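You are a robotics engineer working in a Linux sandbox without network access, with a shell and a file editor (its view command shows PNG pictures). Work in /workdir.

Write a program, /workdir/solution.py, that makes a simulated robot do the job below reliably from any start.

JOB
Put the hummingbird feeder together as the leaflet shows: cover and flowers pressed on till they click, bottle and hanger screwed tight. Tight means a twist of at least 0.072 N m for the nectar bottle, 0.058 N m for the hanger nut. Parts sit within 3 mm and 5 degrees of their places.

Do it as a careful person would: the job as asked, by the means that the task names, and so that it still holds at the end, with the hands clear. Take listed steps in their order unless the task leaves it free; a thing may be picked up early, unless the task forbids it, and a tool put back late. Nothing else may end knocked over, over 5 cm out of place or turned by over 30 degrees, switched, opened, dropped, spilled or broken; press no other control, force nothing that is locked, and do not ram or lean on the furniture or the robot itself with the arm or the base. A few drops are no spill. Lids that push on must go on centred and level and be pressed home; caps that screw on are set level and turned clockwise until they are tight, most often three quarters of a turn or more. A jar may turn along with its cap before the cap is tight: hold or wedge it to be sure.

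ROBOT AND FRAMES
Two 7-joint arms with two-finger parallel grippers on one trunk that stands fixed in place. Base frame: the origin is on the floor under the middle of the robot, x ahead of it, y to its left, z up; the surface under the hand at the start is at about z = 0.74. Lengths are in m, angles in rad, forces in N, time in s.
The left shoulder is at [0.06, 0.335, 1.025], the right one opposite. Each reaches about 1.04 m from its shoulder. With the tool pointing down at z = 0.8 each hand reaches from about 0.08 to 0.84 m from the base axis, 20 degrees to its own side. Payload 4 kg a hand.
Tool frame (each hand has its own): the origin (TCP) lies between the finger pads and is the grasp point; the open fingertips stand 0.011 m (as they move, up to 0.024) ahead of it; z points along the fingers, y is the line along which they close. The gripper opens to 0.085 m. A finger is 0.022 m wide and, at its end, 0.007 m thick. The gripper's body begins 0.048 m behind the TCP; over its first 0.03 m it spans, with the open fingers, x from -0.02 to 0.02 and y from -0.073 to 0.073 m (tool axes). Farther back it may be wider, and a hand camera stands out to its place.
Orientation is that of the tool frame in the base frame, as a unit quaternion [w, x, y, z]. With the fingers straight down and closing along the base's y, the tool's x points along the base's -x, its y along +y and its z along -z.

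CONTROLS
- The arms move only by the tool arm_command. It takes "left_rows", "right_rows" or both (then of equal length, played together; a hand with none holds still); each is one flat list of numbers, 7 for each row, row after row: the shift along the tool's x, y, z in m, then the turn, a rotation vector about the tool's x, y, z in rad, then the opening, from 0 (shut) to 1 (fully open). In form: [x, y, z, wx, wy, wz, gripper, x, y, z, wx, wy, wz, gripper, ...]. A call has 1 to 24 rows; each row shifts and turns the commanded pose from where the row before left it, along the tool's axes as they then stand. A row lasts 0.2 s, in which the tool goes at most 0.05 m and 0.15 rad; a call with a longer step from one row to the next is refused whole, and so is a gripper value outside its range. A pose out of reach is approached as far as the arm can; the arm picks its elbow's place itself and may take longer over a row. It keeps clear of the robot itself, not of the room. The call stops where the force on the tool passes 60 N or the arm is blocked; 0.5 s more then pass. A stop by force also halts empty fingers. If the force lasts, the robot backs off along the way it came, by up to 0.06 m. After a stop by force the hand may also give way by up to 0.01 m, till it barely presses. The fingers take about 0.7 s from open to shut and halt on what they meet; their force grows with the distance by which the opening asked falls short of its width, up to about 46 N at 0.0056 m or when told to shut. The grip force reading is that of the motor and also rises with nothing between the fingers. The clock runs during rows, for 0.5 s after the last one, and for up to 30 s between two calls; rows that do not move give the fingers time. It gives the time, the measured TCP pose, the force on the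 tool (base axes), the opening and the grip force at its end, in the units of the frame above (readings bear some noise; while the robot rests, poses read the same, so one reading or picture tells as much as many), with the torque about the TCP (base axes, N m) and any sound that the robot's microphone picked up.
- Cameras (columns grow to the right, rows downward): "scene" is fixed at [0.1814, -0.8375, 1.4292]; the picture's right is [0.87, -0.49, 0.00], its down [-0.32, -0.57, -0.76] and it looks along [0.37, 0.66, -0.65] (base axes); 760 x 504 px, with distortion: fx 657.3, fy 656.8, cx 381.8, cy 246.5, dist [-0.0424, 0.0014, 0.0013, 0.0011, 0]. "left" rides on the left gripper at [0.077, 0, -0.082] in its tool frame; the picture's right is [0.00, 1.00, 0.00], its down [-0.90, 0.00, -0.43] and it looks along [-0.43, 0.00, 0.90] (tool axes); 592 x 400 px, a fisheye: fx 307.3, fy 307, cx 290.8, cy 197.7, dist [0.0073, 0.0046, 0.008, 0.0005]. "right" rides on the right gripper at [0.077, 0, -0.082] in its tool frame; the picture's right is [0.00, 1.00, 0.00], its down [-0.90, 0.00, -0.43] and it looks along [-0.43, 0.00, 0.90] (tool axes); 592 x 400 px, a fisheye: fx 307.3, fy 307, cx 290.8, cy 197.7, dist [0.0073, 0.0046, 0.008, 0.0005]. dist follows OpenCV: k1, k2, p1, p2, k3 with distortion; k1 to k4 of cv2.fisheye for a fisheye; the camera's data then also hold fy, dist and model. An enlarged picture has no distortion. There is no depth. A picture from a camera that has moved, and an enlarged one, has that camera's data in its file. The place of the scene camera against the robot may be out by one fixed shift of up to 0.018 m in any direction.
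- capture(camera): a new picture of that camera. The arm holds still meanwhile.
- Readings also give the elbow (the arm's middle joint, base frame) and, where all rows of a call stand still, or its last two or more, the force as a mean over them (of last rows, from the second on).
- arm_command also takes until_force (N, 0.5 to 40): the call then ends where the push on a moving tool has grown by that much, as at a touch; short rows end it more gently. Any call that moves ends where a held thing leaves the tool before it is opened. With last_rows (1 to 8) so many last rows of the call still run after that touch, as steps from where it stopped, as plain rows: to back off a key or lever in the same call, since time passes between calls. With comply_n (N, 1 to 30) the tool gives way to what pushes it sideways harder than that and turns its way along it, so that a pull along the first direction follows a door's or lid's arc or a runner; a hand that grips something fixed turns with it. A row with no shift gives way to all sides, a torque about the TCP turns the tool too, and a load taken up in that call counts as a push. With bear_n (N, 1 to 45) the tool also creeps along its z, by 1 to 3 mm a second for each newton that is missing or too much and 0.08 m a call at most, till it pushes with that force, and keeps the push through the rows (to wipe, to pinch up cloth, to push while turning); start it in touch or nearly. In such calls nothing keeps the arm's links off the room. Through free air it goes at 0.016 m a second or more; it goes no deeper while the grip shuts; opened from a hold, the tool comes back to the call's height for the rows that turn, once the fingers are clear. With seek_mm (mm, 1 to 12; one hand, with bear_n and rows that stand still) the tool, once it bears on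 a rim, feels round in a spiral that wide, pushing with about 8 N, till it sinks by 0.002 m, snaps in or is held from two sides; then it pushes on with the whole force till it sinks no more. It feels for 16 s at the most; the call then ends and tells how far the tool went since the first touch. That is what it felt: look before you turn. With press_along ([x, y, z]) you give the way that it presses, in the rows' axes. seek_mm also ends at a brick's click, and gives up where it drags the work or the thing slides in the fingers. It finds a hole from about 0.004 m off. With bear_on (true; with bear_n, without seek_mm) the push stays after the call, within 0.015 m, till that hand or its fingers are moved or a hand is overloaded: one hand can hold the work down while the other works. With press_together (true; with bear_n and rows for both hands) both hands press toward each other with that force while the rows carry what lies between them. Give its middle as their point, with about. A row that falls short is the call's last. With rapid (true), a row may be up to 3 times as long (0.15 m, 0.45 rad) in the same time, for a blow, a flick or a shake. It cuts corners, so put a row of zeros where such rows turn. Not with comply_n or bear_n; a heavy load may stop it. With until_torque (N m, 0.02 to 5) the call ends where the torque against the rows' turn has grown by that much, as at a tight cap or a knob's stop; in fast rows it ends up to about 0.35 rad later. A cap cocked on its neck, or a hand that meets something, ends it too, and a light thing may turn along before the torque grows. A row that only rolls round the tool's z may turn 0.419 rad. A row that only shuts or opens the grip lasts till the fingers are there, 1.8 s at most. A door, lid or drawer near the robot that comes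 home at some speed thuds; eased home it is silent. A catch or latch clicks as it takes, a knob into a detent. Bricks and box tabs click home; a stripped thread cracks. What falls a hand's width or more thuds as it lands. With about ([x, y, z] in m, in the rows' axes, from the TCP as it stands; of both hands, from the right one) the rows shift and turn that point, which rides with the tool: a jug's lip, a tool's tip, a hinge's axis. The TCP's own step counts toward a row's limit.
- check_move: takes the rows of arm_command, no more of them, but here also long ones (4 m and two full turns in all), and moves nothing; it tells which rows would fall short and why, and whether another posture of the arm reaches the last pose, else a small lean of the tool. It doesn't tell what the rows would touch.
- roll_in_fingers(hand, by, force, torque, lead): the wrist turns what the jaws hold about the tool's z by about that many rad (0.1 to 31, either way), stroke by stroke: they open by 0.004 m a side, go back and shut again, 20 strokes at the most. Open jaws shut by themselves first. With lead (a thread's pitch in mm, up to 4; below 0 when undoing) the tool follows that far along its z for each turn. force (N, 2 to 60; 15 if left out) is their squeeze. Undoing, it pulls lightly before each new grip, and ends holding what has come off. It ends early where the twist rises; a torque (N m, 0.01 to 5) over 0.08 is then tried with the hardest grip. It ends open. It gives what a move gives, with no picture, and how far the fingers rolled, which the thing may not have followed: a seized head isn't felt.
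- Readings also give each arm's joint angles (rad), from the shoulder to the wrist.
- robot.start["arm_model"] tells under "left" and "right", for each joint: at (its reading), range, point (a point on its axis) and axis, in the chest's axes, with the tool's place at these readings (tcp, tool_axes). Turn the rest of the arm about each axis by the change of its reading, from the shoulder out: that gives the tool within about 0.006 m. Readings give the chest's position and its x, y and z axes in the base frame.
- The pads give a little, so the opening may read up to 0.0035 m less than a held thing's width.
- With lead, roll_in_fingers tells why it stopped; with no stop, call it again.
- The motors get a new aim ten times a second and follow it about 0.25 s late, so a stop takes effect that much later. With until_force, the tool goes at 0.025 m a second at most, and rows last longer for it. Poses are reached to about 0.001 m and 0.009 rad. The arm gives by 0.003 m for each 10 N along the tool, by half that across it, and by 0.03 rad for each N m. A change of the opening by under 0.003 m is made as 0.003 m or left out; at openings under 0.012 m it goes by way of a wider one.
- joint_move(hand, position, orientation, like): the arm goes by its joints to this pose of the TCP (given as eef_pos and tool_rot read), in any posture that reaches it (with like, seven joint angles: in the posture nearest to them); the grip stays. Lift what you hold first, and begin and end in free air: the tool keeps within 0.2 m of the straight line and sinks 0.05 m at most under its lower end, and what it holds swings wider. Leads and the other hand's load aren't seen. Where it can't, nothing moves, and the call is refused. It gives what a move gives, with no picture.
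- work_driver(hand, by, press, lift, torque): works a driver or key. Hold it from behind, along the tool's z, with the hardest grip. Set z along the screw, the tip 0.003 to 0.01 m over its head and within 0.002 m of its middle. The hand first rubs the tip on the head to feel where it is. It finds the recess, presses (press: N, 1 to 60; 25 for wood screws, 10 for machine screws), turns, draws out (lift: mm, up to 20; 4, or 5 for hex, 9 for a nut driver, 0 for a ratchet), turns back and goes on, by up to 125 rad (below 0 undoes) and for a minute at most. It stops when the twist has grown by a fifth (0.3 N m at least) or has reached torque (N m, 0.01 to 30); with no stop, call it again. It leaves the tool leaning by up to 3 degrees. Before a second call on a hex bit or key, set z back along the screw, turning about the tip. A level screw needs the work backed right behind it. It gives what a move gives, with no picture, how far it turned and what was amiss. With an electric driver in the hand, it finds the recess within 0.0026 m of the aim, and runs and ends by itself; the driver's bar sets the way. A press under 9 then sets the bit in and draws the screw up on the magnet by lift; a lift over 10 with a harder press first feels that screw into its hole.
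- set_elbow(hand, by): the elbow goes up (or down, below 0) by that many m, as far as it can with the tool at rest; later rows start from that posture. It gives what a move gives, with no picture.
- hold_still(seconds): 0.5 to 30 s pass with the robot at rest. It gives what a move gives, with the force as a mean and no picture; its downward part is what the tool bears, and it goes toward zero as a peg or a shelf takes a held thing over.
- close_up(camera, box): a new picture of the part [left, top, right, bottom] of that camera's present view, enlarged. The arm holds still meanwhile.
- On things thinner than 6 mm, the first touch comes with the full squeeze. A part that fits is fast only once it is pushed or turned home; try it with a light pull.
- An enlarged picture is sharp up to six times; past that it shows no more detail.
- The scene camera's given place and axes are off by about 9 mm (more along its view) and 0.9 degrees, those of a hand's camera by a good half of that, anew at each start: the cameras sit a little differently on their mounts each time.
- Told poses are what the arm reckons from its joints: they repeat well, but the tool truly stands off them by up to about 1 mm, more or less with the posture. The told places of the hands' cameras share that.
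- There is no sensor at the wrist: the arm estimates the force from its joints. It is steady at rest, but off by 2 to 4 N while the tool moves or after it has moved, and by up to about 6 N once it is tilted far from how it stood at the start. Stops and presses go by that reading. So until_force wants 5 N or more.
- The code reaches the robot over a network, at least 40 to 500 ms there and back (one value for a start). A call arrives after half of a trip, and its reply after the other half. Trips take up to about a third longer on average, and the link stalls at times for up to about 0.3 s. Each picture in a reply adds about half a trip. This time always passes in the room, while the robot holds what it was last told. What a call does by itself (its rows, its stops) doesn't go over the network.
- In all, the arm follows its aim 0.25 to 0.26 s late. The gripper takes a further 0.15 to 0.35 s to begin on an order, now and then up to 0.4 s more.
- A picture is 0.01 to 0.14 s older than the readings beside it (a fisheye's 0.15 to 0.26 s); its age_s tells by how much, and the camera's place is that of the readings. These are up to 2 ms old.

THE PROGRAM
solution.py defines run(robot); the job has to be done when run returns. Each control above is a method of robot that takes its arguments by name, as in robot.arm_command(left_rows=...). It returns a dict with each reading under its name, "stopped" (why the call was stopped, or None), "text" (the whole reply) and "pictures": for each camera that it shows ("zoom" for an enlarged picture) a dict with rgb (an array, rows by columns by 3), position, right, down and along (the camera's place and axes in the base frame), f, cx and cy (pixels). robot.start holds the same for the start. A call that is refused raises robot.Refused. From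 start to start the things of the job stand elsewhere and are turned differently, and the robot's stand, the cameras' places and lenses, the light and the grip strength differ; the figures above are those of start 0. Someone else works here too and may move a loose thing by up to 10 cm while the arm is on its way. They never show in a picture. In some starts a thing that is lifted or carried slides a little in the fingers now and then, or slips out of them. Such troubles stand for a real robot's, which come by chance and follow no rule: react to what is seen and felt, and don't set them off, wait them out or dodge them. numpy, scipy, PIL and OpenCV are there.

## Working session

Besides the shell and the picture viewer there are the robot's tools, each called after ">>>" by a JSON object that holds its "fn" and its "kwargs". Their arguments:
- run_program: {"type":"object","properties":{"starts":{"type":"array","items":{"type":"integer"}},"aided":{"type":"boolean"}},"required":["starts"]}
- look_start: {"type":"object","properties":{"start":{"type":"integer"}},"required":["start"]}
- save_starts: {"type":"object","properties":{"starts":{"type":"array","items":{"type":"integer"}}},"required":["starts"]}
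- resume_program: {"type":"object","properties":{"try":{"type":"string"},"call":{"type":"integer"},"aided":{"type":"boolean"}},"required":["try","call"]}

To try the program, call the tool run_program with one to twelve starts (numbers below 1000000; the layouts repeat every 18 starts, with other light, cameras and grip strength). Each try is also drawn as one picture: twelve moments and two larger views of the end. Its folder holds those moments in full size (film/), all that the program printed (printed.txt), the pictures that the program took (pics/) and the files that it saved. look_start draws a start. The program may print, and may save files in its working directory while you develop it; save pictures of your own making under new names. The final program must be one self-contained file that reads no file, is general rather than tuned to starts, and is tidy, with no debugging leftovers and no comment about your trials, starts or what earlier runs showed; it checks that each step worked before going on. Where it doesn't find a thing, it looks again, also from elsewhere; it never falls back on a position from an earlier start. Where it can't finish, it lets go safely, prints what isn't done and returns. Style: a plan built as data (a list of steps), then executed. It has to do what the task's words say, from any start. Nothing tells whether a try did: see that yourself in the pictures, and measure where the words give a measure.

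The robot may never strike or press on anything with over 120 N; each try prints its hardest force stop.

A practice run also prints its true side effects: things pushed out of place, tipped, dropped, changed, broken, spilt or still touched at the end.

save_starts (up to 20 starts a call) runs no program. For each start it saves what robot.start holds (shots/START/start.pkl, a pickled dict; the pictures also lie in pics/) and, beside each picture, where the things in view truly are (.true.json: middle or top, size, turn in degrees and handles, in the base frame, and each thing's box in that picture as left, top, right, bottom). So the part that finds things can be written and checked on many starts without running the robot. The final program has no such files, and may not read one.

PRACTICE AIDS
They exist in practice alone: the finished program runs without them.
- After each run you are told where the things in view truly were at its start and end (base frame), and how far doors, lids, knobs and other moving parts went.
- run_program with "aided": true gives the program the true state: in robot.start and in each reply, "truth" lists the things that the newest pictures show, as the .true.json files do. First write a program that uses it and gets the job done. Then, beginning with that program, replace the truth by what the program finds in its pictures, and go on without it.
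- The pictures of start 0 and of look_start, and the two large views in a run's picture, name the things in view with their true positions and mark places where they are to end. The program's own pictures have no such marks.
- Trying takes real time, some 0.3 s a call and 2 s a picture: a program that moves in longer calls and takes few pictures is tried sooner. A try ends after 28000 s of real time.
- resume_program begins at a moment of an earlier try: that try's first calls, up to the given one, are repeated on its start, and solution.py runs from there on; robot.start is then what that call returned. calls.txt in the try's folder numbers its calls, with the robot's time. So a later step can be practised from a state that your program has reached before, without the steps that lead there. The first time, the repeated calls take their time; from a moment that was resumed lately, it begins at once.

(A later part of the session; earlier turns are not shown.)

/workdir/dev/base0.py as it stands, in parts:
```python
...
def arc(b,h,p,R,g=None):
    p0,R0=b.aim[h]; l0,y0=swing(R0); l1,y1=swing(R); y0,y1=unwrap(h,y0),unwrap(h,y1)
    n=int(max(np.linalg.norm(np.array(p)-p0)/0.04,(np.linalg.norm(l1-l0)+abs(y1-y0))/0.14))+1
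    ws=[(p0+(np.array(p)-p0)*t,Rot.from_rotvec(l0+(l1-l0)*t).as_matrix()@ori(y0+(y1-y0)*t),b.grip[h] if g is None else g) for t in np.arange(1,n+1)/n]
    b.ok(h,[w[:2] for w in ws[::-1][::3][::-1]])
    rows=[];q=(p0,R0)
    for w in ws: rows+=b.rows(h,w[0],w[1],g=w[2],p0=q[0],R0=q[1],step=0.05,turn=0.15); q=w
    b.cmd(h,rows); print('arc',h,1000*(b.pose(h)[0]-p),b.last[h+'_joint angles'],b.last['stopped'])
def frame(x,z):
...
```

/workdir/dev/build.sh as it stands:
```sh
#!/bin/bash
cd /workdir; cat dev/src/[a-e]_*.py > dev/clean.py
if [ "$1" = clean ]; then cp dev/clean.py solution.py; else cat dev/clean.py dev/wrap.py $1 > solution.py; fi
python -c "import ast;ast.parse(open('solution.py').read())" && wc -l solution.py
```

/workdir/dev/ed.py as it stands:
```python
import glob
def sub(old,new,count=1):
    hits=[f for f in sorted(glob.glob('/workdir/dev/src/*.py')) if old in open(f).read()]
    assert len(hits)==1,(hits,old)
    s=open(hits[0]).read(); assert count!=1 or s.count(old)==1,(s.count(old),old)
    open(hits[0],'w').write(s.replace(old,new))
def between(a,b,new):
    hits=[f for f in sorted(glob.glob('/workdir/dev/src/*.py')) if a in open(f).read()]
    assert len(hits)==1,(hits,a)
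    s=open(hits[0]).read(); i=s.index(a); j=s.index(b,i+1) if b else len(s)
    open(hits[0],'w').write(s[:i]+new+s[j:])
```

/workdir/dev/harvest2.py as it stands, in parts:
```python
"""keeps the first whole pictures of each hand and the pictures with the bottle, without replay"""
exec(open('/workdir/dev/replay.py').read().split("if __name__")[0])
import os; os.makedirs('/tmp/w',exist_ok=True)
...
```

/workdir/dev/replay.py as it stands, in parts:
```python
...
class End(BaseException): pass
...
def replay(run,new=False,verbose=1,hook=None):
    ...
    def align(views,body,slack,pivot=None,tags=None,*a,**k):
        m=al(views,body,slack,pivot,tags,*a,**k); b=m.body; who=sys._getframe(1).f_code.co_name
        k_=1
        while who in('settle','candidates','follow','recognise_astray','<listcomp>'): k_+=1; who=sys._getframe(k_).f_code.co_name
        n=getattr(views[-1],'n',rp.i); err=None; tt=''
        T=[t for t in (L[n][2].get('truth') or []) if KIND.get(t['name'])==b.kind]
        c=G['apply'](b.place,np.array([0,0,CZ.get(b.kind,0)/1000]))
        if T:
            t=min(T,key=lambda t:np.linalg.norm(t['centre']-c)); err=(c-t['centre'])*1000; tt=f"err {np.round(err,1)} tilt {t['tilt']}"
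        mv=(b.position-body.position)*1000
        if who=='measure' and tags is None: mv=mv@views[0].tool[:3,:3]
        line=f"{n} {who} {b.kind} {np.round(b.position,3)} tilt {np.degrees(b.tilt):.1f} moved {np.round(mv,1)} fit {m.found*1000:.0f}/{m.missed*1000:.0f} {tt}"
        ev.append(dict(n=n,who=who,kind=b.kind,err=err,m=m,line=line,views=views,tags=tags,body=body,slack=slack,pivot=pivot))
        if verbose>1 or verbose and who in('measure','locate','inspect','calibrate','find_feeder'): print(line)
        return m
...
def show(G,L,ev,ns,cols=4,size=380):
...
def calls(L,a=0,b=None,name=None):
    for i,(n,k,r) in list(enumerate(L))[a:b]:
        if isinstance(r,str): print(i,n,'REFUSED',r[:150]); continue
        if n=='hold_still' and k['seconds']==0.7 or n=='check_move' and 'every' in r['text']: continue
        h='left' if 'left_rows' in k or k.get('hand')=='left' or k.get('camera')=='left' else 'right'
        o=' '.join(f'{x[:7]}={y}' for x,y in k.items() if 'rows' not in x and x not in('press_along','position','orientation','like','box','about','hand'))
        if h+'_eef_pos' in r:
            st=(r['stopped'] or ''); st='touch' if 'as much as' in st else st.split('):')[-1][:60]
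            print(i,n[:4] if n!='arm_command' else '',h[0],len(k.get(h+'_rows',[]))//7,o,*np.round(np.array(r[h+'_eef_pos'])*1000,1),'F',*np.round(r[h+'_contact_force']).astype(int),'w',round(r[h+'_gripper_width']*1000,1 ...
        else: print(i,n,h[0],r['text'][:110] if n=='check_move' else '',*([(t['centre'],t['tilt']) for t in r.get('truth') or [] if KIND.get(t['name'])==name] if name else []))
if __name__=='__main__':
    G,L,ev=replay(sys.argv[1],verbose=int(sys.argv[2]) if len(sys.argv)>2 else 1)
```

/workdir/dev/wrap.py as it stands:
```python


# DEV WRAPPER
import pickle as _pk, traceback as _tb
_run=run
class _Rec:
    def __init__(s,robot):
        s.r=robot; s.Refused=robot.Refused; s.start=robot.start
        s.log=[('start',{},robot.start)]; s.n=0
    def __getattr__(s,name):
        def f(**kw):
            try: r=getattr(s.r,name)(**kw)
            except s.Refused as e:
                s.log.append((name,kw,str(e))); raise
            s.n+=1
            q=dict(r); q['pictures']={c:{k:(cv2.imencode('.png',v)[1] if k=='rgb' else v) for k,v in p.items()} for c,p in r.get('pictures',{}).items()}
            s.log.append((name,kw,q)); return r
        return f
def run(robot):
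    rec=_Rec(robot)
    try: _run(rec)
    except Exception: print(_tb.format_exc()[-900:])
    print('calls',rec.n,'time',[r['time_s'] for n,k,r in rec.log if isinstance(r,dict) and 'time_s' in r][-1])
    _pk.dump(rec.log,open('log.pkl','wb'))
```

>>> {"fn": "run_program", "kwargs": {"starts": [16,15], "aided": true}}

```text
start 16: the program ran to its end; ended at 1094 s after 577 calls; force stops 0; side effects: none; picture: runs/038_start16/film.png
truly, at the start (base frame, m): feeder basin middle [0.515, -0.028, 0.754], turned -178.0 degrees; perch ring middle [0.601, 0.152, 0.747], turned -84.0 degrees; bottle seal middle [0.356, 0.125, 0.744], turned 59.0 degrees; rain guard middle [0.707, -0.515, 0.757], turned -98.0 degrees; ant moat middle [0.605, 0.345, 0.75], turned -16.0 degrees; basin cover middle [0.585, -0.339, 0.756], turned -96.0 degrees; feeder flower middle [0.474, -0.421, 0.751], turned -2.0 degrees; feeder flower middle [0.457, -0.503, 0.751], turned -164.0 degrees; feeder flower middle [0.355, -0.075, 0.751], turned -132.0 degrees; feeder flower middle [0.662, -0.145, 0.751], turned 41.0 degrees; feeder flower middle [0.344, -0.136, 0.751], turned 170.0 degrees; feeder flower middle [0.549, -0.19, 0.751], turned -168.0 degrees; nectar bottle middle [0.47, 0.327, 0.769], turned 160.0 degrees; hanger nut middle [0.626, -0.019, 0.748], turned 37.0 degrees; flower holder middle [0.435, -0.295, 0.749], turned -90.0 degrees; leaflet middle [0.849, -0.075, 0.873], turned -97.0 degrees
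truly, at the end (base frame, m): feeder basin middle [0.513, -0.034, 0.754], turned -143.0 degrees; perch ring middle [0.513, -0.035, 0.753], turned -35.0 degrees; bottle seal middle [0.513, -0.034, 0.776], turned 92.0 degrees; rain guard middle [0.513, -0.034, 0.899], turned -74.0 degrees; ant moat middle [0.513, -0.034, 0.926], turned 9.0 degrees; basin cover middle [0.513, -0.034, 0.777], turned -53.0 degrees; feeder flower middle [0.558, -0.029, 0.772], turned -32.0 degrees; feeder flower middle [0.469, -0.04, 0.772], turned -129.0 degrees; feeder flower middle [0.54, -0.071, 0.772], turned -98.0 degrees; feeder flower middle [0.531, 0.007, 0.772], turned 43.0 degrees; feeder flower middle [0.496, -0.076, 0.772], turned -156.0 degrees; feeder flower middle [0.486, 0.002, 0.772], turned -128.0 degrees; nectar bottle middle [0.513, -0.034, 0.862], turned 145.0 degrees; hanger nut middle [0.513, -0.034, 0.955], turned -165.0 degrees; flower holder middle [0.435, -0.295, 0.749], turned -90.0 degrees
guard: the part slipped out of the fingers
The feeder is together.
calls 577 time 1094.2

start 15: the program ran to its end; ended at 1115 s after 549 calls; force stops 0; side effects: none; picture: runs/038_start15/film.png
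truly, at the start (base frame, m): feeder basin middle [0.533, 0.092, 0.754], turned 0.0 degrees; perch ring middle [0.653, 0.269, 0.747], turned -95.0 degrees; bottle seal middle [0.404, 0.206, 0.744], turned 24.0 degrees; rain guard middle [0.459, -0.362, 0.757], turned 18.0 degrees; ant moat middle [0.5, 0.234, 0.75], turned 86.0 degrees; basin cover middle [0.643, -0.102, 0.756], turned 41.0 degrees; feeder flower middle [0.387, 0.019, 0.751], turned -10.0 degrees; feeder flower middle [0.471, -0.019, 0.751], turned 110.0 degrees; feeder flower middle [0.398, -0.1, 0.751], turned 149.0 degrees; feeder flower middle [0.405, 0.142, 0.751], turned 127.0 degrees; feeder flower middle [0.598, -0.307, 0.751], turned 133.0 degrees; feeder flower middle [0.651, 0.026, 0.751], turned -98.0 degrees; nectar bottle middle [0.599, 0.558, 0.769], turned 76.0 degrees; hanger nut middle [0.733, 0.442, 0.748], turned 151.0 degrees; flower holder middle [0.485, -0.145, 0.749], turned -90.0 degrees
truly, at the end (base frame, m): feeder basin middle [0.539, 0.084, 0.754], turned 33.0 degrees; perch ring middle [0.539, 0.083, 0.753], turned -47.0 degrees; bottle seal middle [0.539, 0.083, 0.776], turned 53.0 degrees; rain guard middle [0.539, 0.084, 0.899], turned 71.0 degrees; ant moat middle [0.539, 0.084, 0.926], turned 111.0 degrees; basin cover middle [0.539, 0.084, 0.777], turned 78.0 degrees; feeder flower middle [0.53, 0.039, 0.772], turned 28.0 degrees; feeder flower middle [0.573, 0.054, 0.772], turned 141.0 degrees; feeder flower middle [0.582, 0.098, 0.772], turned 157.0 degrees; feeder flower middle [0.505, 0.113, 0.772], turned 156.0 degrees; feeder flower middle [0.496, 0.069, 0.772], turned 172.0 degrees; feeder flower middle [0.548, 0.128, 0.772], turned -74.0 degrees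; nectar bottle middle [0.539, 0.084, 0.862], turned 146.0 degrees; hanger nut middle [0.539, 0.084, 0.955], turned 90.0 degrees
seal: the seal has shifted in the fingers
The feeder is together.
calls 549 time 1114.4
```

```bash
cd /workdir; cat > /tmp/a.py <<'E'
exec(open('/workdir/dev/replay.py').read().split("if __name__")[0])
G,L,ev=replay('038_start15',verbose=0)
ns=[]
for e in ev:
    if e['kind']=='seal' and e['who'] in('locate','measure'): print(e['line']); ns.append(e['n'])
ns=list(dict.fromkeys(ns)); show(G,L,[e for e in ev if e['kind']=='seal'],ns[:4],4,330)
calls(L,ns[0],ns[1]+1)
k=[e['n'] for e in ev if e['kind']=='nut' and e['who']=='locate']; print(k)
for i in range(k[0],k[-1]+9):
    n,kw,r=L[i]
    if n=='arm_command':
        h='left' if 'left_rows' in kw else 'right'; print(i,h[0],np.round(r[h+'_eef_pos'],2),np.round(np.degrees(r[h+'_joint angles'])).astype(int)) if len(kw[h+'_rows'])>30 else 0
E
python /tmp/a.py; dev/build.sh
```

```text
>>> [277] seal: the seal has shifted in the fingers
>>> [549] The feeder is together.
269 locate seal [0.403 0.205 0.74 ] tilt 0.0 moved [-0.2 -0.1 -0. ] fit 184/0 err [-0.6 -0.6 -0. ] tilt 0
277 measure seal [0.534 0.107 0.818] tilt 0.0 moved [0. 0. 0.] fit 0/126 err [  73.3 -180.5   78.5] tilt 0
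277 measure seal [0.534 0.107 0.818] tilt 0.0 moved [0. 0. 0.] fit 0/126 err [  73.3 -180.5   78.5] tilt 0
322 locate seal [0.46  0.287 0.74 ] tilt 0.0 moved [-0.2 -0.1 -0. ] fit 182/-0 err [-0.6 -0.7 -0. ] tilt 0
330 measure seal [0.546 0.105 0.817] tilt 0.4 moved [-0.1 -0.6  0.9] fit 115/9 err [-0.4 -0.1 -1.2] tilt 0
330 measure seal [0.545 0.104 0.818] tilt 1.0 moved [ 0.6 -0.5  0. ] fit 113/12 err [-0.9 -0.7 -0.3] tilt 0
269 close_up l 
271  l 2  403.3 205.7 824.4 F 0 3 1 w 48.3  
272  l 2 until_f=10 403.5 205.6 763.2 F -1 2 1 w 48.3  
273  l 1  403.6 205.5 763.5 F 0 2 1 w 29.1  
275  l 7  534.7 107.1 841.5 F -1 2 0 w 29.1  
277 close_up l 
[461, 461, 472, 472]
467 l [0.46 0.18 0.8 ] [-61  98 -70 105  21  40  44]
468 l [0.38 0.01 0.99] [-46 126 -85 122  -1  18 119]
470 r [ 0.38 -0.    1.1 ] [ 51  21   9  71  -4  89 -42]
480 l [0.38 0.46 1.06] [-81  19 -77  97  19  80  91]
1892 solution.py
```

View /tmp/m.png

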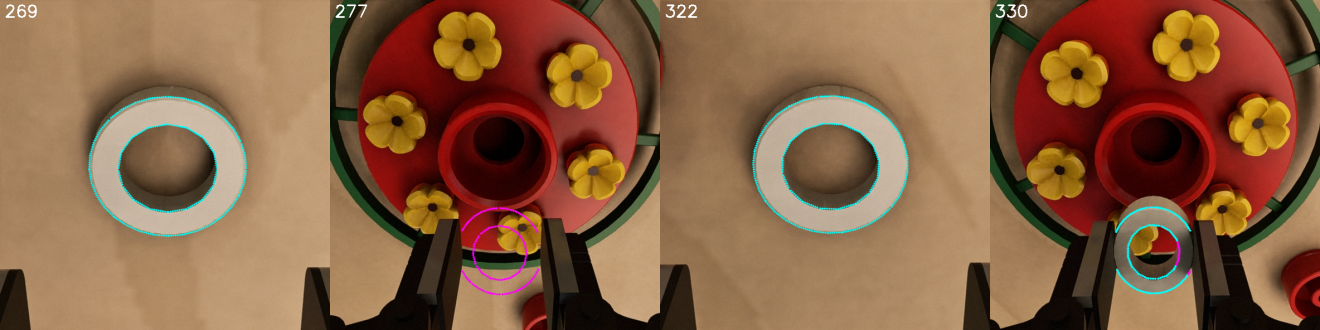

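```bash
cd /workdir; cat > /tmp/e.py <<'E'
exec(open('/workdir/dev/ed.py').read())
sub('has shifted in the fingers','is not seen in the fingers as it was taken')
E
python /tmp/e.py; dev/build.sh
```

```text
1892 solution.py
```

>>> {"fn": "run_program", "kwargs": {"starts": [108,109,110,111,112,113]}}

```text
start 108: the program ran to its end; ended at 1038 s after 679 calls; force stops 0; side effects: none; picture: runs/039_start108/film.png
truly, at the start (base frame, m): feeder basin middle [0.565, -0.093, 0.754], turned 106.0 degrees; perch ring middle [0.592, 0.154, 0.747], turned -82.0 degrees; bottle seal middle [0.348, 0.043, 0.744], turned 19.0 degrees; rain guard middle [0.555, -0.487, 0.757], turned 106.0 degrees; ant moat middle [0.36, 0.14, 0.75], turned -116.0 degrees; basin cover middle [0.59, -0.272, 0.756], turned -98.0 degrees; feeder flower middle [0.421, -0.021, 0.751], turned -92.0 degrees; feeder flower middle [0.332, -0.085, 0.751], turned -121.0 degrees; feeder flower middle [0.335, -0.404, 0.751], turned -162.0 degrees; feeder flower middle [0.443, -0.129, 0.751], turned 30.0 degrees; feeder flower middle [0.373, -0.132, 0.751], turned 9.0 degrees; feeder flower middle [0.45, -0.075, 0.751], turned -143.0 degrees; nectar bottle middle [0.389, 0.348, 0.769], turned 166.0 degrees; hanger nut middle [0.513, 0.368, 0.748], turned -44.0 degrees; flower holder middle [0.435, -0.295, 0.749], turned -90.0 degrees; leaflet middle [0.81, -0.142, 0.873], turned -88.0 degrees
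truly, at the end (base frame, m): feeder basin middle [0.563, -0.088, 0.754], turned 138.0 degrees; perch ring middle [0.563, -0.088, 0.753], turned -40.0 degrees; bottle seal middle [0.562, -0.088, 0.776], turned 43.0 degrees; rain guard middle [0.563, -0.088, 0.899], turned 128.0 degrees; ant moat middle [0.563, -0.088, 0.926], turned -94.0 degrees; basin cover middle [0.563, -0.088, 0.777], turned -58.0 degrees; feeder flower middle [0.584, -0.048, 0.772], turned -61.0 degrees; feeder flower middle [0.539, -0.05, 0.772], turned -32.0 degrees; feeder flower middle [0.587, -0.126, 0.772], turned -74.0 degrees; feeder flower middle [0.542, -0.127, 0.772], turned 68.0 degrees; feeder flower middle [0.608, -0.086, 0.772], turned 41.0 degrees; feeder flower middle [0.518, -0.089, 0.772], turned -133.0 degrees; nectar bottle middle [0.563, -0.088, 0.862], turned 143.0 degrees; hanger nut middle [0.563, -0.088, 0.955], turned 120.0 degrees; flower holder middle [0.435, -0.295, 0.749], turned -90.0 degrees
flower: the part slipped out of the fingers
The feeder is together.
calls 679 time 1037.7

start 109: the program ran to its end; ended at 830 s after 494 calls; force stops 0; side effects: none; picture: runs/039_start109/film.png
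truly, at the start (base frame, m): feeder basin middle [0.662, -0.068, 0.754], turned -105.0 degrees; perch ring middle [0.653, 0.132, 0.747], turned 87.0 degrees; bottle seal middle [0.428, -0.251, 0.744], turned -72.0 degrees; rain guard middle [0.562, -0.494, 0.757], turned -126.0 degrees; ant moat middle [0.523, 0.129, 0.75], turned -9.0 degrees; basin cover middle [0.773, -0.244, 0.756], turned -99.0 degrees; feeder flower middle [0.475, -0.095, 0.751], turned -127.0 degrees; feeder flower middle [0.657, -0.376, 0.751], turned 100.0 degrees; feeder flower middle [0.453, -0.361, 0.751], turned -45.0 degrees; feeder flower middle [0.801, -0.378, 0.751], turned -94.0 degrees; feeder flower middle [0.529, -0.022, 0.751], turned 105.0 degrees; feeder flower middle [0.473, -0.033, 0.751], turned 18.0 degrees; nectar bottle middle [0.894, 0.178, 0.769], turned 12.0 degrees; hanger nut middle [0.606, 0.259, 0.748], turned -94.0 degrees; flower holder middle [0.535, -0.295, 0.749], turned -90.0 degrees
truly, at the end (base frame, m): feeder basin middle [0.637, -0.066, 0.754], turned 110.0 degrees; perch ring middle [0.636, -0.066, 0.753], turned -56.0 degrees; bottle seal middle [0.638, -0.067, 0.776], turned 144.0 degrees; rain guard middle [0.637, -0.066, 0.899], turned 96.0 degrees; ant moat middle [0.637, -0.067, 0.926], turned -163.0 degrees; basin cover middle [0.637, -0.066, 0.777], turned 110.0 degrees; feeder flower middle [0.666, -0.032, 0.772], turned 95.0 degrees; feeder flower middle [0.621, -0.024, 0.772], turned -111.0 degrees; feeder flower middle [0.652, -0.108, 0.772], turned 122.0 degrees; feeder flower middle [0.608, -0.101, 0.772], turned 137.0 degrees; feeder flower middle [0.681, -0.074, 0.772], turned -36.0 degrees; feeder flower middle [0.592,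 -0.058, 0.772], turned -122.0 degrees; nectar bottle middle [0.637, -0.066, 0.862], turned -33.0 degrees; hanger nut middle [0.637, -0.066, 0.955], turned -105.0 degrees; flower holder middle [0.535, -0.295, 0.749], turned -90.0 degrees
The feeder is together.
calls 494 time 830.1

start 110: the program ran to its end; ended at 883 s after 506 calls; force stops 0; side effects: none; picture: runs/039_start110/film.png
truly, at the start (base frame, m): feeder basin middle [0.541, -0.005, 0.754], turned -94.0 degrees; perch ring middle [0.579, 0.225, 0.747], turned 174.0 degrees; bottle seal middle [0.346, -0.025, 0.744], turned 4.0 degrees; rain guard middle [0.59, -0.389, 0.757], turned 22.0 degrees; ant moat middle [0.426, 0.071, 0.75], turned 155.0 degrees; basin cover middle [0.609, -0.181, 0.756], turned -101.0 degrees; feeder flower middle [0.407, -0.078, 0.751], turned -64.0 degrees; feeder flower middle [0.488, -0.122, 0.751], turned 97.0 degrees; feeder flower middle [0.405, -0.412, 0.751], turned 96.0 degrees; feeder flower middle [0.661, -0.017, 0.751], turned 88.0 degrees; feeder flower middle [0.349, -0.078, 0.751], turned -2.0 degrees; feeder flower middle [0.437, -0.142, 0.751], turned -129.0 degrees; nectar bottle middle [0.39, 0.266, 0.769], turned 98.0 degrees; hanger nut middle [0.713, 0.422, 0.748], turned -159.0 degrees; flower holder middle [0.435, -0.245, 0.749], turned -90.0 degrees; leaflet middle [0.827, -0.033, 0.873], turned -86.0 degrees
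truly, at the end (base frame, m): feeder basin middle [0.55, -0.003, 0.754], turned -60.0 degrees; perch ring middle [0.549, -0.004, 0.753], turned -146.0 degrees; bottle seal middle [0.55, -0.004, 0.776], turned 31.0 degrees; rain guard middle [0.55, -0.003, 0.899], turned 58.0 degrees; ant moat middle [0.55, -0.004, 0.926], turned 177.0 degrees; basin cover middle [0.55, -0.003, 0.777], turned -70.0 degrees; feeder flower middle [0.506, 0.005, 0.772], turned -29.0 degrees; feeder flower middle [0.565, -0.046, 0.772], turned 131.0 degrees; feeder flower middle [0.521, -0.038, 0.772], turned 101.0 degrees; feeder flower middle [0.579, 0.031, 0.772], turned 130.0 degrees; feeder flower middle [0.535, 0.039, 0.772], turned 2.0 degrees; feeder flower middle [0.594, -0.012, 0.772], turned -86.0 degrees; nectar bottle middle [0.55, -0.003, 0.862], turned 144.0 degrees; hanger nut middle [0.55, -0.003, 0.955], turned 120.0 degrees; flower holder middle [0.435, -0.245, 0.749], turned -90.0 degrees
The feeder is together.
calls 506 time 883.0

start 111: the program ran to its end; ended at 830 s after 496 calls; force stops 0; side effects: none; picture: runs/039_start111/film.png
truly, at the start (base frame, m): feeder basin middle [0.556, 0.079, 0.754], turned -86.0 degrees; perch ring middle [0.587, 0.306, 0.747], turned 166.0 degrees; bottle seal middle [0.627, 0.581, 0.744], turned -96.0 degrees; rain guard middle [0.564, -0.371, 0.757], turned 58.0 degrees; ant moat middle [0.837, 0.424, 0.75], turned -163.0 degrees; basin cover middle [0.628, -0.132, 0.756], turned -83.0 degrees; feeder flower middle [0.653, -0.255, 0.751], turned -119.0 degrees; feeder flower middle [0.505, -0.035, 0.751], turned -72.0 degrees; feeder flower middle [0.359, -0.143, 0.751], turned -169.0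 degrees; feeder flower middle [0.449, 0.034, 0.751], turned -172.0 degrees; feeder flower middle [0.726, 0.098, 0.751], turned -134.0 degrees; feeder flower middle [0.752, -0.083, 0.751], turned 83.0 degrees; nectar bottle middle [0.548, 0.494, 0.769], turned -162.0 degrees; hanger nut middle [0.405, 0.358, 0.748], turned 32.0 degrees; flower holder middle [0.485, -0.145, 0.749], turned -90.0 degrees
truly, at the end (base frame, m): feeder basin middle [0.554, 0.076, 0.754], turned 149.0 degrees; perch ring middle [0.553, 0.075, 0.753], turned 75.0 degrees; bottle seal middle [0.554, 0.077, 0.776], turned 133.0 degrees; rain guard middle [0.554, 0.076, 0.899], turned 150.0 degrees; ant moat middle [0.554, 0.076, 0.926], turned -132.0 degrees; basin cover middle [0.554, 0.076, 0.777], turned 159.0 degrees; feeder flower middle [0.561, 0.032, 0.772], turned 176.0 degrees; feeder flower middle [0.512, 0.092, 0.772], turned 170.0 degrees; feeder flower middle [0.596, 0.06, 0.772], turned 41.0 degrees; feeder flower middle [0.547, 0.121, 0.772], turned 69.0 degrees; feeder flower middle [0.519, 0.048, 0.772], turned 114.0 degrees; feeder flower middle [0.589, 0.105, 0.772], turned -73.0 degrees; nectar bottle middle [0.554, 0.076, 0.862], turned -32.0 degrees; hanger nut middle [0.554, 0.076, 0.955], turned 90.0 degrees
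The feeder is together.
calls 496 time 829.7

start 112: the program ran to its end; ended at 2540 s after 2190 calls; force stops 1, the hardest at 68 N; side effects: none; picture: runs/039_start112/film.png
truly, at the start (base frame, m): feeder basin middle [0.544, -0.09, 0.754], turned 1.0 degrees; perch ring middle [0.618, 0.193, 0.747], turned -41.0 degrees; bottle seal middle [0.403, 0.127, 0.744], turned 128.0 degrees; rain guard middle [0.62, -0.454, 0.757], turned -16.0 degrees; ant moat middle [0.428, 0.051, 0.75], turned -15.0 degrees; basin cover middle [0.672, -0.285, 0.756], turned -74.0 degrees; feeder flower middle [0.418, -0.011, 0.751], turned -48.0 degrees; feeder flower middle [0.377, -0.129, 0.751], turned -26.0 degrees; feeder flower middle [0.486, -0.455, 0.751], turned -89.0 degrees; feeder flower middle [0.411, -0.078, 0.751], turned -144.0 degrees; feeder flower middle [0.382, -0.404, 0.751], turned 152.0 degrees; feeder flower middle [0.443, -0.161, 0.751], turned -121.0 degrees; nectar bottle middle [0.721, -0.054, 0.769], turned -92.0 degrees; hanger nut middle [0.658, 0.377, 0.748], turned 7.0 degrees; flower holder middle [0.485, -0.295, 0.749], turned -90.0 degrees
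truly, at the end (base frame, m): feeder basin middle [0.556, -0.145, 0.754], turned -172.0 degrees; perch ring middle [0.556, -0.144, 0.753], turned 131.0 degrees; bottle seal middle [0.574, -0.177, 0.808], turned 45.0 degrees; rain guard middle [0.636, -0.283, 0.788], turned 46.0 degrees; ant moat middle [0.65, -0.307, 0.781], turned 37.0 degrees; basin cover middle [0.575, -0.177, 0.807], turned -13.0 degrees; feeder flower middle [0.534, -0.192, 0.793], turned -120.0 degrees; feeder flower middle [0.545, -0.195, 0.837], turned -140.0 degrees; feeder flower middle [0.562, -0.171, 0.764], turned 13.0 degrees; feeder flower middle [0.6, -0.152, 0.78], turned 32.0 degrees; feeder flower middle [0.583, -0.176, 0.852], turned -173.0 degrees; feeder flower middle [0.61, -0.154, 0.823], turned 24.0 degrees; nectar bottle middle [0.616, -0.25, 0.793], turned -141.0 degrees; hanger nut middle [0.664, -0.333, 0.777], turned -59.0 degrees; flower holder middle [0.479, -0.304, 0.749], turned -92.0 degrees
seal: the seal is not seen in the fingers as it was taken
nut: the nut does not go in
nut: the fingers missed the nut
nut: the feeder is no longer where it was
nut: the fingers missed the nut
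nut: the fingers met something on their way to the nut
nut: the fingers missed the nut
nut: the fingers missed the nut
nut: no nut is to be seen
Not done: nut
calls 2190 time 2540.2

start 113: the program ran to its end; ended at 1067 s after 620 calls; force stops 0; side effects: none; picture: runs/039_start113/film.png
truly, at the start (base frame, m): feeder basin middle [0.422, -0.031, 0.754], turned 88.0 degrees; perch ring middle [0.451, 0.191, 0.747], turned -7.0 degrees; bottle seal middle [0.573, 0.054, 0.744], turned 148.0 degrees; rain guard middle [0.594, -0.34, 0.757], turned 118.0 degrees; ant moat middle [0.367, 0.36, 0.75], turned -140.0 degrees; basin cover middle [0.584, -0.171, 0.756], turned -81.0 degrees; feeder flower middle [0.311, 0.094, 0.751], turned 4.0 degrees; feeder flower middle [0.573, -0.047, 0.751], turned 5.0 degrees; feeder flower middle [0.385, -0.31, 0.751], turned -86.0 degrees; feeder flower middle [0.649, -0.032, 0.751], turned -10.0 degrees; feeder flower middle [0.334, -0.357, 0.751], turned -66.0 degrees; feeder flower middle [0.701, -0.035, 0.751], turned -90.0 degrees; nectar bottle middle [0.643, 0.264, 0.769], turned -140.0 degrees; hanger nut middle [0.76, 0.321, 0.748], turned -93.0 degrees; flower holder middle [0.435, -0.195, 0.749], turned -90.0 degrees; leaflet middle [0.855, -0.026, 0.873], turned -85.0 degrees
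truly, at the end (base frame, m): feeder basin middle [0.463, -0.008, 0.754], turned 121.0 degrees; perch ring middle [0.463, -0.009, 0.753], turned 32.0 degrees; bottle seal middle [0.463, -0.008, 0.776], turned -180.0 degrees; rain guard middle [0.463, -0.008, 0.899], turned 142.0 degrees; ant moat middle [0.462, -0.008, 0.926], turned -117.0 degrees; basin cover middle [0.463, -0.008, 0.777], turned -41.0 degrees; feeder flower middle [0.429, 0.022, 0.772], turned 44.0 degrees; feeder flower middle [0.505, 0.007, 0.772], turned 43.0 degrees; feeder flower middle [0.471, 0.037, 0.772], turned 12.0 degrees; feeder flower middle [0.454, -0.052, 0.772], turned -59.0 degrees; nectar bottle middle [0.463, -0.008, 0.862], turned 175.0 degrees; hanger nut middle [0.463, -0.008, 0.955], turned 135.0 degrees; flower holder middle [0.435, -0.195, 0.749], turned -90.0 degrees
basin: the part slipped out of the fingers
basin: the basin is no longer where it was
The feeder is together.
calls 620 time 1066.7
```

```bash
cd /workdir; cat > /tmp/a.py <<'E'
exec(open('/workdir/dev/replay.py').read().split("if __name__")[0])
def hook(G,rp):
    p=G['print']
    def pr(*a):
        p(*a)
        if 'missed' in a[0]: raise End('enough')
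    G['print']=pr
G,L,ev=replay('039_start112',verbose=0,hook=hook)
E=[e for e in ev if e['who'] in('locate','measure','inspect','find_feeder')]
k=[i for i,e in enumerate(E) if e['kind']=='guard'][0]
for e in E[k:]: print(e['line'])
ns=list(dict.fromkeys(e['n'] for e in E[k:]))
nn=[e['n'] for e in E if e['kind']=='nut']
calls(L,nn[0],[e['n'] for e in E if e['who']=='find_feeder'][-1])
show(G,L,E,[n for n in ns if n>=nn[0]-3][:8],4,330)
print([ (i,r['stopped'][:80]) for i,(n,k,r) in enumerate(L) if isinstance(r,dict) and r.get('stopped') and 'as much' not in r['stopped']])
E
python /tmp/a.py
```

```text
>>> [479] seal: the seal is not seen in the fingers as it was taken
>>> [853] nut: the nut does not go in
>>> [1033] nut: the fingers missed the nut
enough
777 locate guard [ 0.62  -0.454  0.74 ] tilt 0.0 moved [-0.3 -0.2  0.2] fit 307/0 
785 measure guard [ 0.539 -0.168  0.97 ] tilt 0.2 moved [-0.3 -0.6 -0.6] fit 247/4 
785 measure guard [ 0.54  -0.168  0.97 ] tilt 0.5 moved [-0.3 -0.6 -0. ] fit 246/5 
785 measure basin [ 0.541 -0.096  0.74 ] tilt 0.0 moved [ 0.9 -0.4 -0. ] fit 41/2 
793 inspect guard [ 0.54  -0.096  0.882] tilt 0.0 moved [-0.3 -0.2  0.1] fit 345/40 
797 locate moat [0.427 0.05  0.74 ] tilt 0.0 moved [-0.3 -0.  -0.1] fit 150/-0 
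805 measure moat [ 0.54  -0.135  0.968] tilt 0.2 moved [-0.1 -0.6  0.2] fit 103/2 
805 measure moat [ 0.54  -0.134  0.968] tilt 0.8 moved [ 0.1 -0.6  0. ] fit 103/1 
805 measure basin [ 0.54  -0.097  0.74 ] tilt 0.0 moved [-0.6 -0.8  0. ] fit 31/0 
813 inspect moat [ 0.54  -0.097  0.916] tilt 0.0 moved [-0.  -0.4  0. ] fit 194/23 
819 locate nut [0.656 0.393 0.74 ] tilt 0.0 moved [-0.3  1.1  0. ] fit 48/82 
819 locate nut [0.656 0.393 0.754] tilt 108.7 moved [ 1.6  0.7 -0.1] fit 179/3 
829 locate nut [ 0.38  -0.001  0.867] tilt 2.7 moved [-0.7 -2.  -0.8] fit 84/21 
829 locate nut [ 0.381 -0.001  0.868] tilt 3.0 moved [-0.4 -2.   0. ] fit 84/22 
842 measure nut [ 0.549 -0.115  0.968] tilt 0.7 moved [-0.1 -1.2  1.6] fit 29/-0 
842 measure nut [ 0.548 -0.114  0.969] tilt 0.7 moved [ 0.6 -1.1  0. ] fit 29/-0 
842 measure basin [ 0.541 -0.097  0.74 ] tilt 0.0 moved [ 0.7 -0.1  0. ] fit 42/1 
847 measure nut [ 0.549 -0.116  0.968] tilt 1.1 moved [-1.6 -0.9  2. ] fit 25/3 
847 measure nut [ 0.548 -0.115  0.97 ] tilt 1.0 moved [-0.7 -0.9  0. ] fit 23/3 
847 measure basin [ 0.543 -0.101  0.74 ] tilt 0.0 moved [ 2.3 -3.7  0. ] fit 42/1 
867 find_feeder basin [ 0.575 -0.179  0.74 ] tilt 0.0 moved [1.2 1.5 0. ] fit 1005/1105 
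867 find_feeder basin [ 0.546 -0.1    0.74 ] tilt 0.0 moved [ 2.6  0.7 -0. ] fit 28/1703 
1029 locate nut [ 0.471 -0.326  0.74 ] tilt 0.0 moved [-0.9 -0.6  0. ] fit 79/42 
1029 locate nut [ 0.485 -0.327  0.741] tilt 1.2 moved [-0.6 -1.2  1. ] fit 39/67 
1029 locate nut [ 0.483 -0.326  0.74 ] tilt 2.9 moved [-2.1 -0.2  0. ] fit 42/59 
819 close_up l 
821  l 2  659.4 364.8 825.6 F 0 2 -1 w 34.8  
822  l 2 until_f=10 655.8 384.5 768.6 F 0 2 0 w 34.8  
823  l 1  656.9 384.8 768.8 F -1 1 0 w 20.8  
825  l 18  381.4 17.2 871.3 F -2 -2 2 w 20.8  
827  r 13  381.0 0.4 970.4 F -3 -2 -1 w 38.3  
829 close_up r 
831  r 2  385.8 -0.1 970.3 F -3 0 -1 w 38.3  
832  r 2 until_f=10 382.7 -1.6 911.0 F -3 0 0 w 38.3  
833  r 1  382.8 -1.1 911.2 F -4 1 0 w 4.9  
834  l 1  381.0 16.0 870.8 F -1 -2 2 w 34.8  
835  l 3  380.2 116.6 870.8 F -1 -3 1 w 34.8  
837  l 13  378.9 459.3 1060.9 F 1 0 0 w 34.8  
839  r 24  522.1 -95.9 1005.0 F -2 3 -2 w 4.9  
840  r 1  549.8 -114.9 1012.3 F -2 1 -2 w 4.9  
842 close_up r 
843  r 3  541.9 -97.9 992.2 F -3 1 -2 w 4.9  
844  r 4 until_f=6 542.2 -97.5 985.8 F -4 2 1 w 4.9 touch 
845  r 2  549.7 -114.9 1011.9 F -2 1 -3 w 4.9  
847 close_up r 
848  r 2  543.9 -102.4 991.0 F -3 1 -1 w 4.9  
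849  r 1  543.5 -101.1 991.1 F -2 0 -2 w 4.9  
850  r 1  542.8 -102.5 990.8 F -3 0 -1 w 4.9  
851  r 4 until_f=6 542.9 -102.5 989.4 F -1 2 0 w 4.9 touch 
852  r 8 bear_n=12 seek_mm=4 546.8 -101.6 984.9 F -1 1 6 w 4.9  
853  r 2  549.8 -114.2 1008.3 F -3 2 -5 w 4.9  
854  l 1  379.5 459.2 1060.2 F 0 1 0 w 46.7  
856  r 11  576.0 -184.2 980.6 F -2 -1 1 w 4.9  the force on the tool passed its limit at 68 N (the reading pop
857  r 24 until_f=5 576.1 -184.0 980.7 F -1 -1 -1 w 4.9 touch 
858  r 1  576.3 -183.9 979.5 F -3 0 0 w 38.1  
859  r 2  575.7 -185.3 1030.4 F -3 -1 -1 w 38.1  
861  r 10  379.4 -459.9 1059.9 F -4 1 0 w 38.1  
862 join l 0  379.7 459.6 1059.8 F 1 0 0 w 46.7  
863 join r 0  379.7 -459.4 1059.6 F -1 1 -2 w 38.1  
865  r 13  542.2 -34.0 1053.8 F -4 1 -1 w 85.3  
[(856, 'stopped in row 6 (right hand): the force on the tool passed its limit at 68 N (t')]
```

View /tmp/m.png

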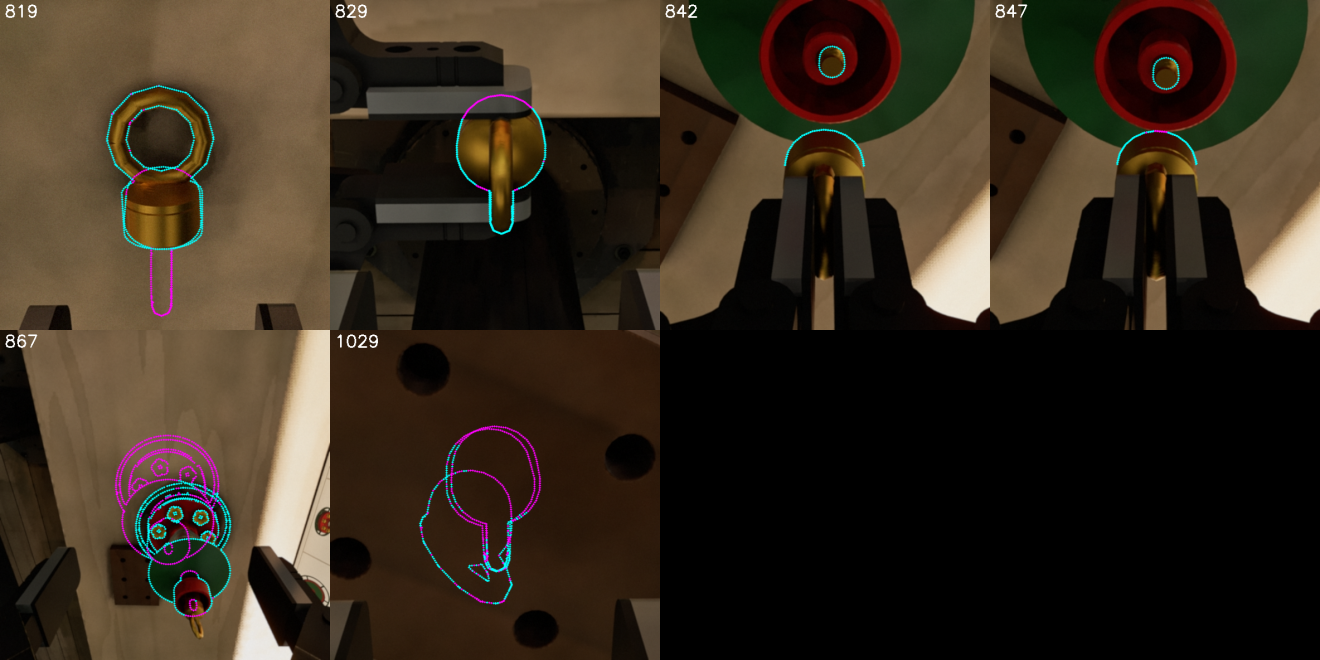

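```bash
cd /workdir; cat dev/strokes.py; for r in 039_start108 039_start109 039_start110 039_start111 039_start113 038_start15 038_start16; do python dev/strokes.py $r; done 2>&1 | cut -c1-330
```

```text
exec(open('/workdir/dev/replay.py').read().split("if __name__")[0])
for run in sys.argv[1:]:
    d,L=load(run); out=[]
    for i,(n,k,r) in enumerate(L):
        if n=='hold_still' and k['seconds']==3:
            q=L[i-1]; h='left' if 'left_rows' in q[1] else 'right'; p=np.array(q[2][h+'_eef_pos'])*1e3; b=L[i-2][2].get(h+'_eef_pos') or p/1e3
            if not out or abs(p[2]-z)>20: out.append(f"\n {run} {h[0]} {p[0]:.0f},{p[1]:.0f}:"); p0=p
            z=p[2]; out.append(f"{q[1]['bear_n']}N z{p[2]-p0[2]:.1f} t{q[2][h+'_wrist_torque'][2]-L[i+1][2][h+'_wrist_torque'][2]:.2f} d{np.hypot(*(p-p0)[:2]):.0f}|")
    print(*out,end=''); del L

 039_start108 r 564,-89: 10N z0.0 t0.02 d0| 10N z-2.0 t0.01 d2| 10N z-4.8 t-0.01 d2| 10N z-5.4 t0.02 d1| 10N z-5.9 t0.13 d1| 12N z-6.2 t0.18 d2| 
 039_start108 r 563,-87: 10N z0.0 t0.00 d0| 10N z-2.1 t-0.01 d1| 10N z-2.5 t0.01 d1| 10N z-3.0 t0.00 d4| 10N z-3.2 t0.00 d1| 10N z-3.6 t0.01 d5| 10N z-4.3 t0.11 d3| 12N z-4.8 t0.13 d3|
 039_start109 r 634,-59: 10N z0.0 t0.02 d0| 10N z-3.5 t-0.01 d9| 10N z-6.4 t-0.01 d12| 10N z-8.6 t0.03 d10| 10N z-8.3 t0.16 d12| 12N z-8.6 t0.15 d10| 
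 039_start109 r 637,-66: 10N z0.0 t0.00 d0| 10N z-0.3 t0.06 d3| 12N z-1.3 t-0.03 d1| 12N z-1.7 t-0.03 d1| 12N z-2.9 t0.02 d1| 12N z-3.7 t0.08 d1| 14N z-4.6 t0.19 d1|
 039_start110 r 547,-4: 10N z0.0 t0.02 d0| 10N z-2.3 t-0.01 d1| 10N z-4.4 t0.00 d2| 10N z-6.5 t0.00 d2| 10N z-6.7 t0.14 d2| 12N z-6.1 t0.15 d1| 
 039_start110 r 551,-4: 10N z0.0 t0.01 d0| 10N z-1.5 t0.00 d2| 10N z-2.1 t0.00 d1| 10N z-3.0 t0.01 d1| 10N z-3.1 t-0.02 d2| 10N z-3.8 t0.03 d1| 10N z-4.4 t0.12 d0| 12N z-5.0 t0.15 d1|
 039_start111 r 553,77: 10N z0.0 t-0.01 d0| 10N z-2.5 t0.02 d1| 10N z-4.8 t0.01 d1| 10N z-6.3 t0.14 d2| 12N z-6.1 t0.17 d2| 
 039_start111 r 553,77: 10N z0.0 t-0.01 d0| 10N z-1.0 t0.00 d0| 10N z-2.1 t-0.01 d2| 10N z-3.1 t-0.01 d0| 10N z-3.5 t-0.03 d1| 10N z-4.2 t0.00 d1| 10N z-4.9 t0.12 d1| 12N z-5.8 t0.15 d1|
 039_start113 r 460,-7: 10N z0.0 t0.01 d0| 10N z-2.4 t0.01 d1| 10N z-4.0 t-0.01 d1| 10N z-7.3 t-0.01 d2| 10N z-6.0 t0.19 d4| 12N z-7.3 t0.16 d2| 
 039_start113 r 462,-8: 10N z0.0 t-0.01 d0| 10N z-1.5 t-0.01 d2| 10N z-2.5 t-0.02 d1| 10N z-3.2 t0.01 d3| 10N z-4.5 t-0.01 d3| 10N z-4.9 t0.00 d2| 10N z-5.6 t0.10 d2| 12N z-6.0 t0.15 d2|
 038_start15 r 536,87: 10N z0.0 t0.05 d0| 10N z-2.2 t-0.01 d0| 10N z-4.0 t0.01 d1| 10N z-5.1 t0.02 d0| 10N z-6.2 t0.12 d1| 12N z-6.0 t0.19 d2| 
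 038_start15 r 538,85: 10N z0.0 t0.00 d0| 10N z-0.7 t0.01 d3| 10N z-2.2 t-0.01 d0| 10N z-2.8 t0.01 d2| 10N z-3.8 t0.01 d1| 10N z-4.3 t0.02 d2| 10N z-3.9 t0.09 d2| 12N z-5.3 t0.14 d2|
 038_start16 r 515,-33: 10N z0.0 t0.00 d0| 10N z-2.6 t-0.01 d1| 10N z-4.5 t0.01 d2| 10N z-6.9 t0.01 d1| 10N z-5.8 t0.13 d2| 12N z-6.6 t0.20 d1| 
 038_start16 l 509,-35: 10N z0.0 t-0.17 d0| 10N z-3.0 t-0.01 d2| 10N z-1.5 t0.04 d2| 10N z-2.3 t0.01 d3| 10N z-2.7 t0.00 d4| 10N z-3.4 t0.01 d4| 10N z-4.0 t0.08 d3| 12N z-4.7 t0.24 d4|
```

```bash
cd /workdir; cat > /tmp/a.py <<'E'
exec(open('/workdir/dev/replay.py').read().split("if __name__")[0])
def hook(G,rp):
    B=G['Bench']; s0=B.search
    def search(self,kind,spot,reach,hints=()):
        i=rp.i; r=s0(self,kind,spot,reach,hints); print('search',i,rp.i,kind,spot,reach,'->',r and (r.position,round(np.degrees(r.tilt)))); return r
    B.search=search
G,L,ev=replay('039_start112',verbose=0,hook=hook)
E=[e for e in ev if e['who'] in('locate','measure','inspect','find_feeder') and e['n']>1000 and e['m'].found>0.02]
for e in E: print(e['line'])
S=[e for e in ev if e['who']=='search' and 860<e['n']<1030]
for n in dict.fromkeys(e['n'] for e in S):
    for e in sorted([e for e in S if e['n']==n],key=lambda e:-(e['m'].found-e['m'].missed))[:2]: print(e['line'])
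n0=S[0]['n']; best=[e for e in S if e['n']==n0][-1]; print('hint',best['line'])
ff=list(dict.fromkeys(e['n'] for e in ev if e['who']=='find_feeder' and e['n']>870))
show(G,L,[best],[v.n for v in best['views']]+ff[:6],4,330)
E
python /tmp/a.py | cut -c1-150
```

```text
Still running in the background as job /tmp/bash_jobs.1000/843afee7a233 (pid 9355).
```

View /tmp/m.png

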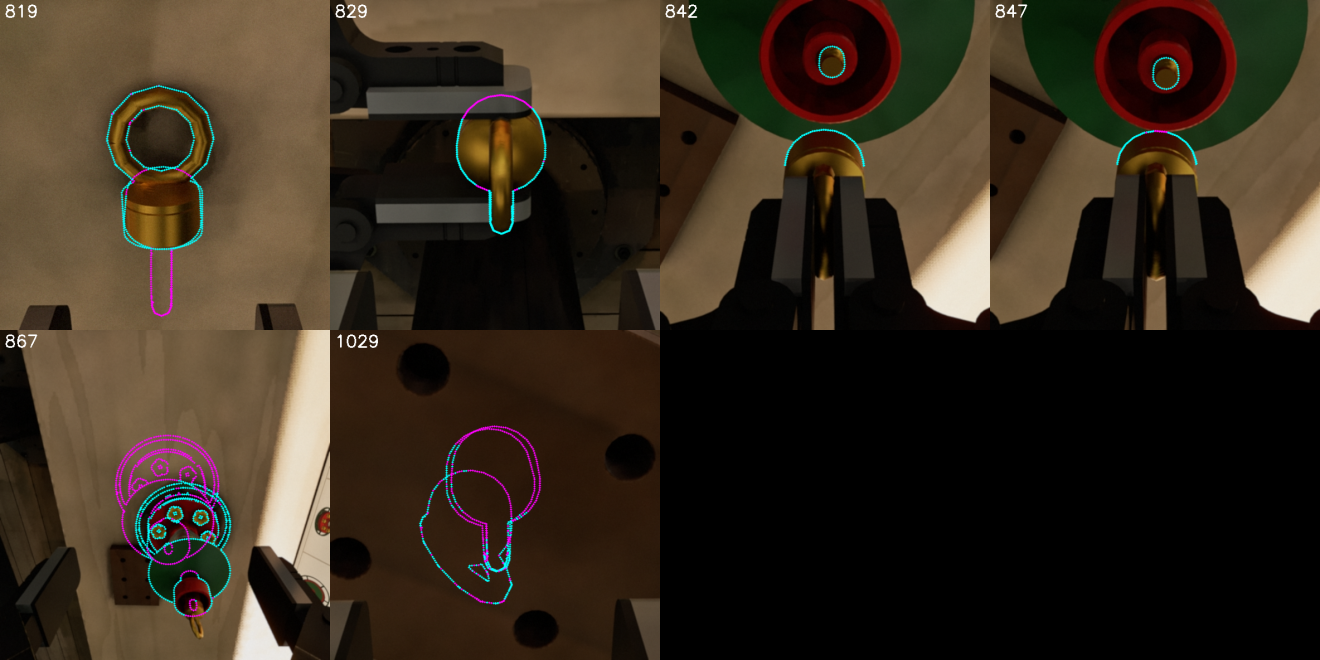

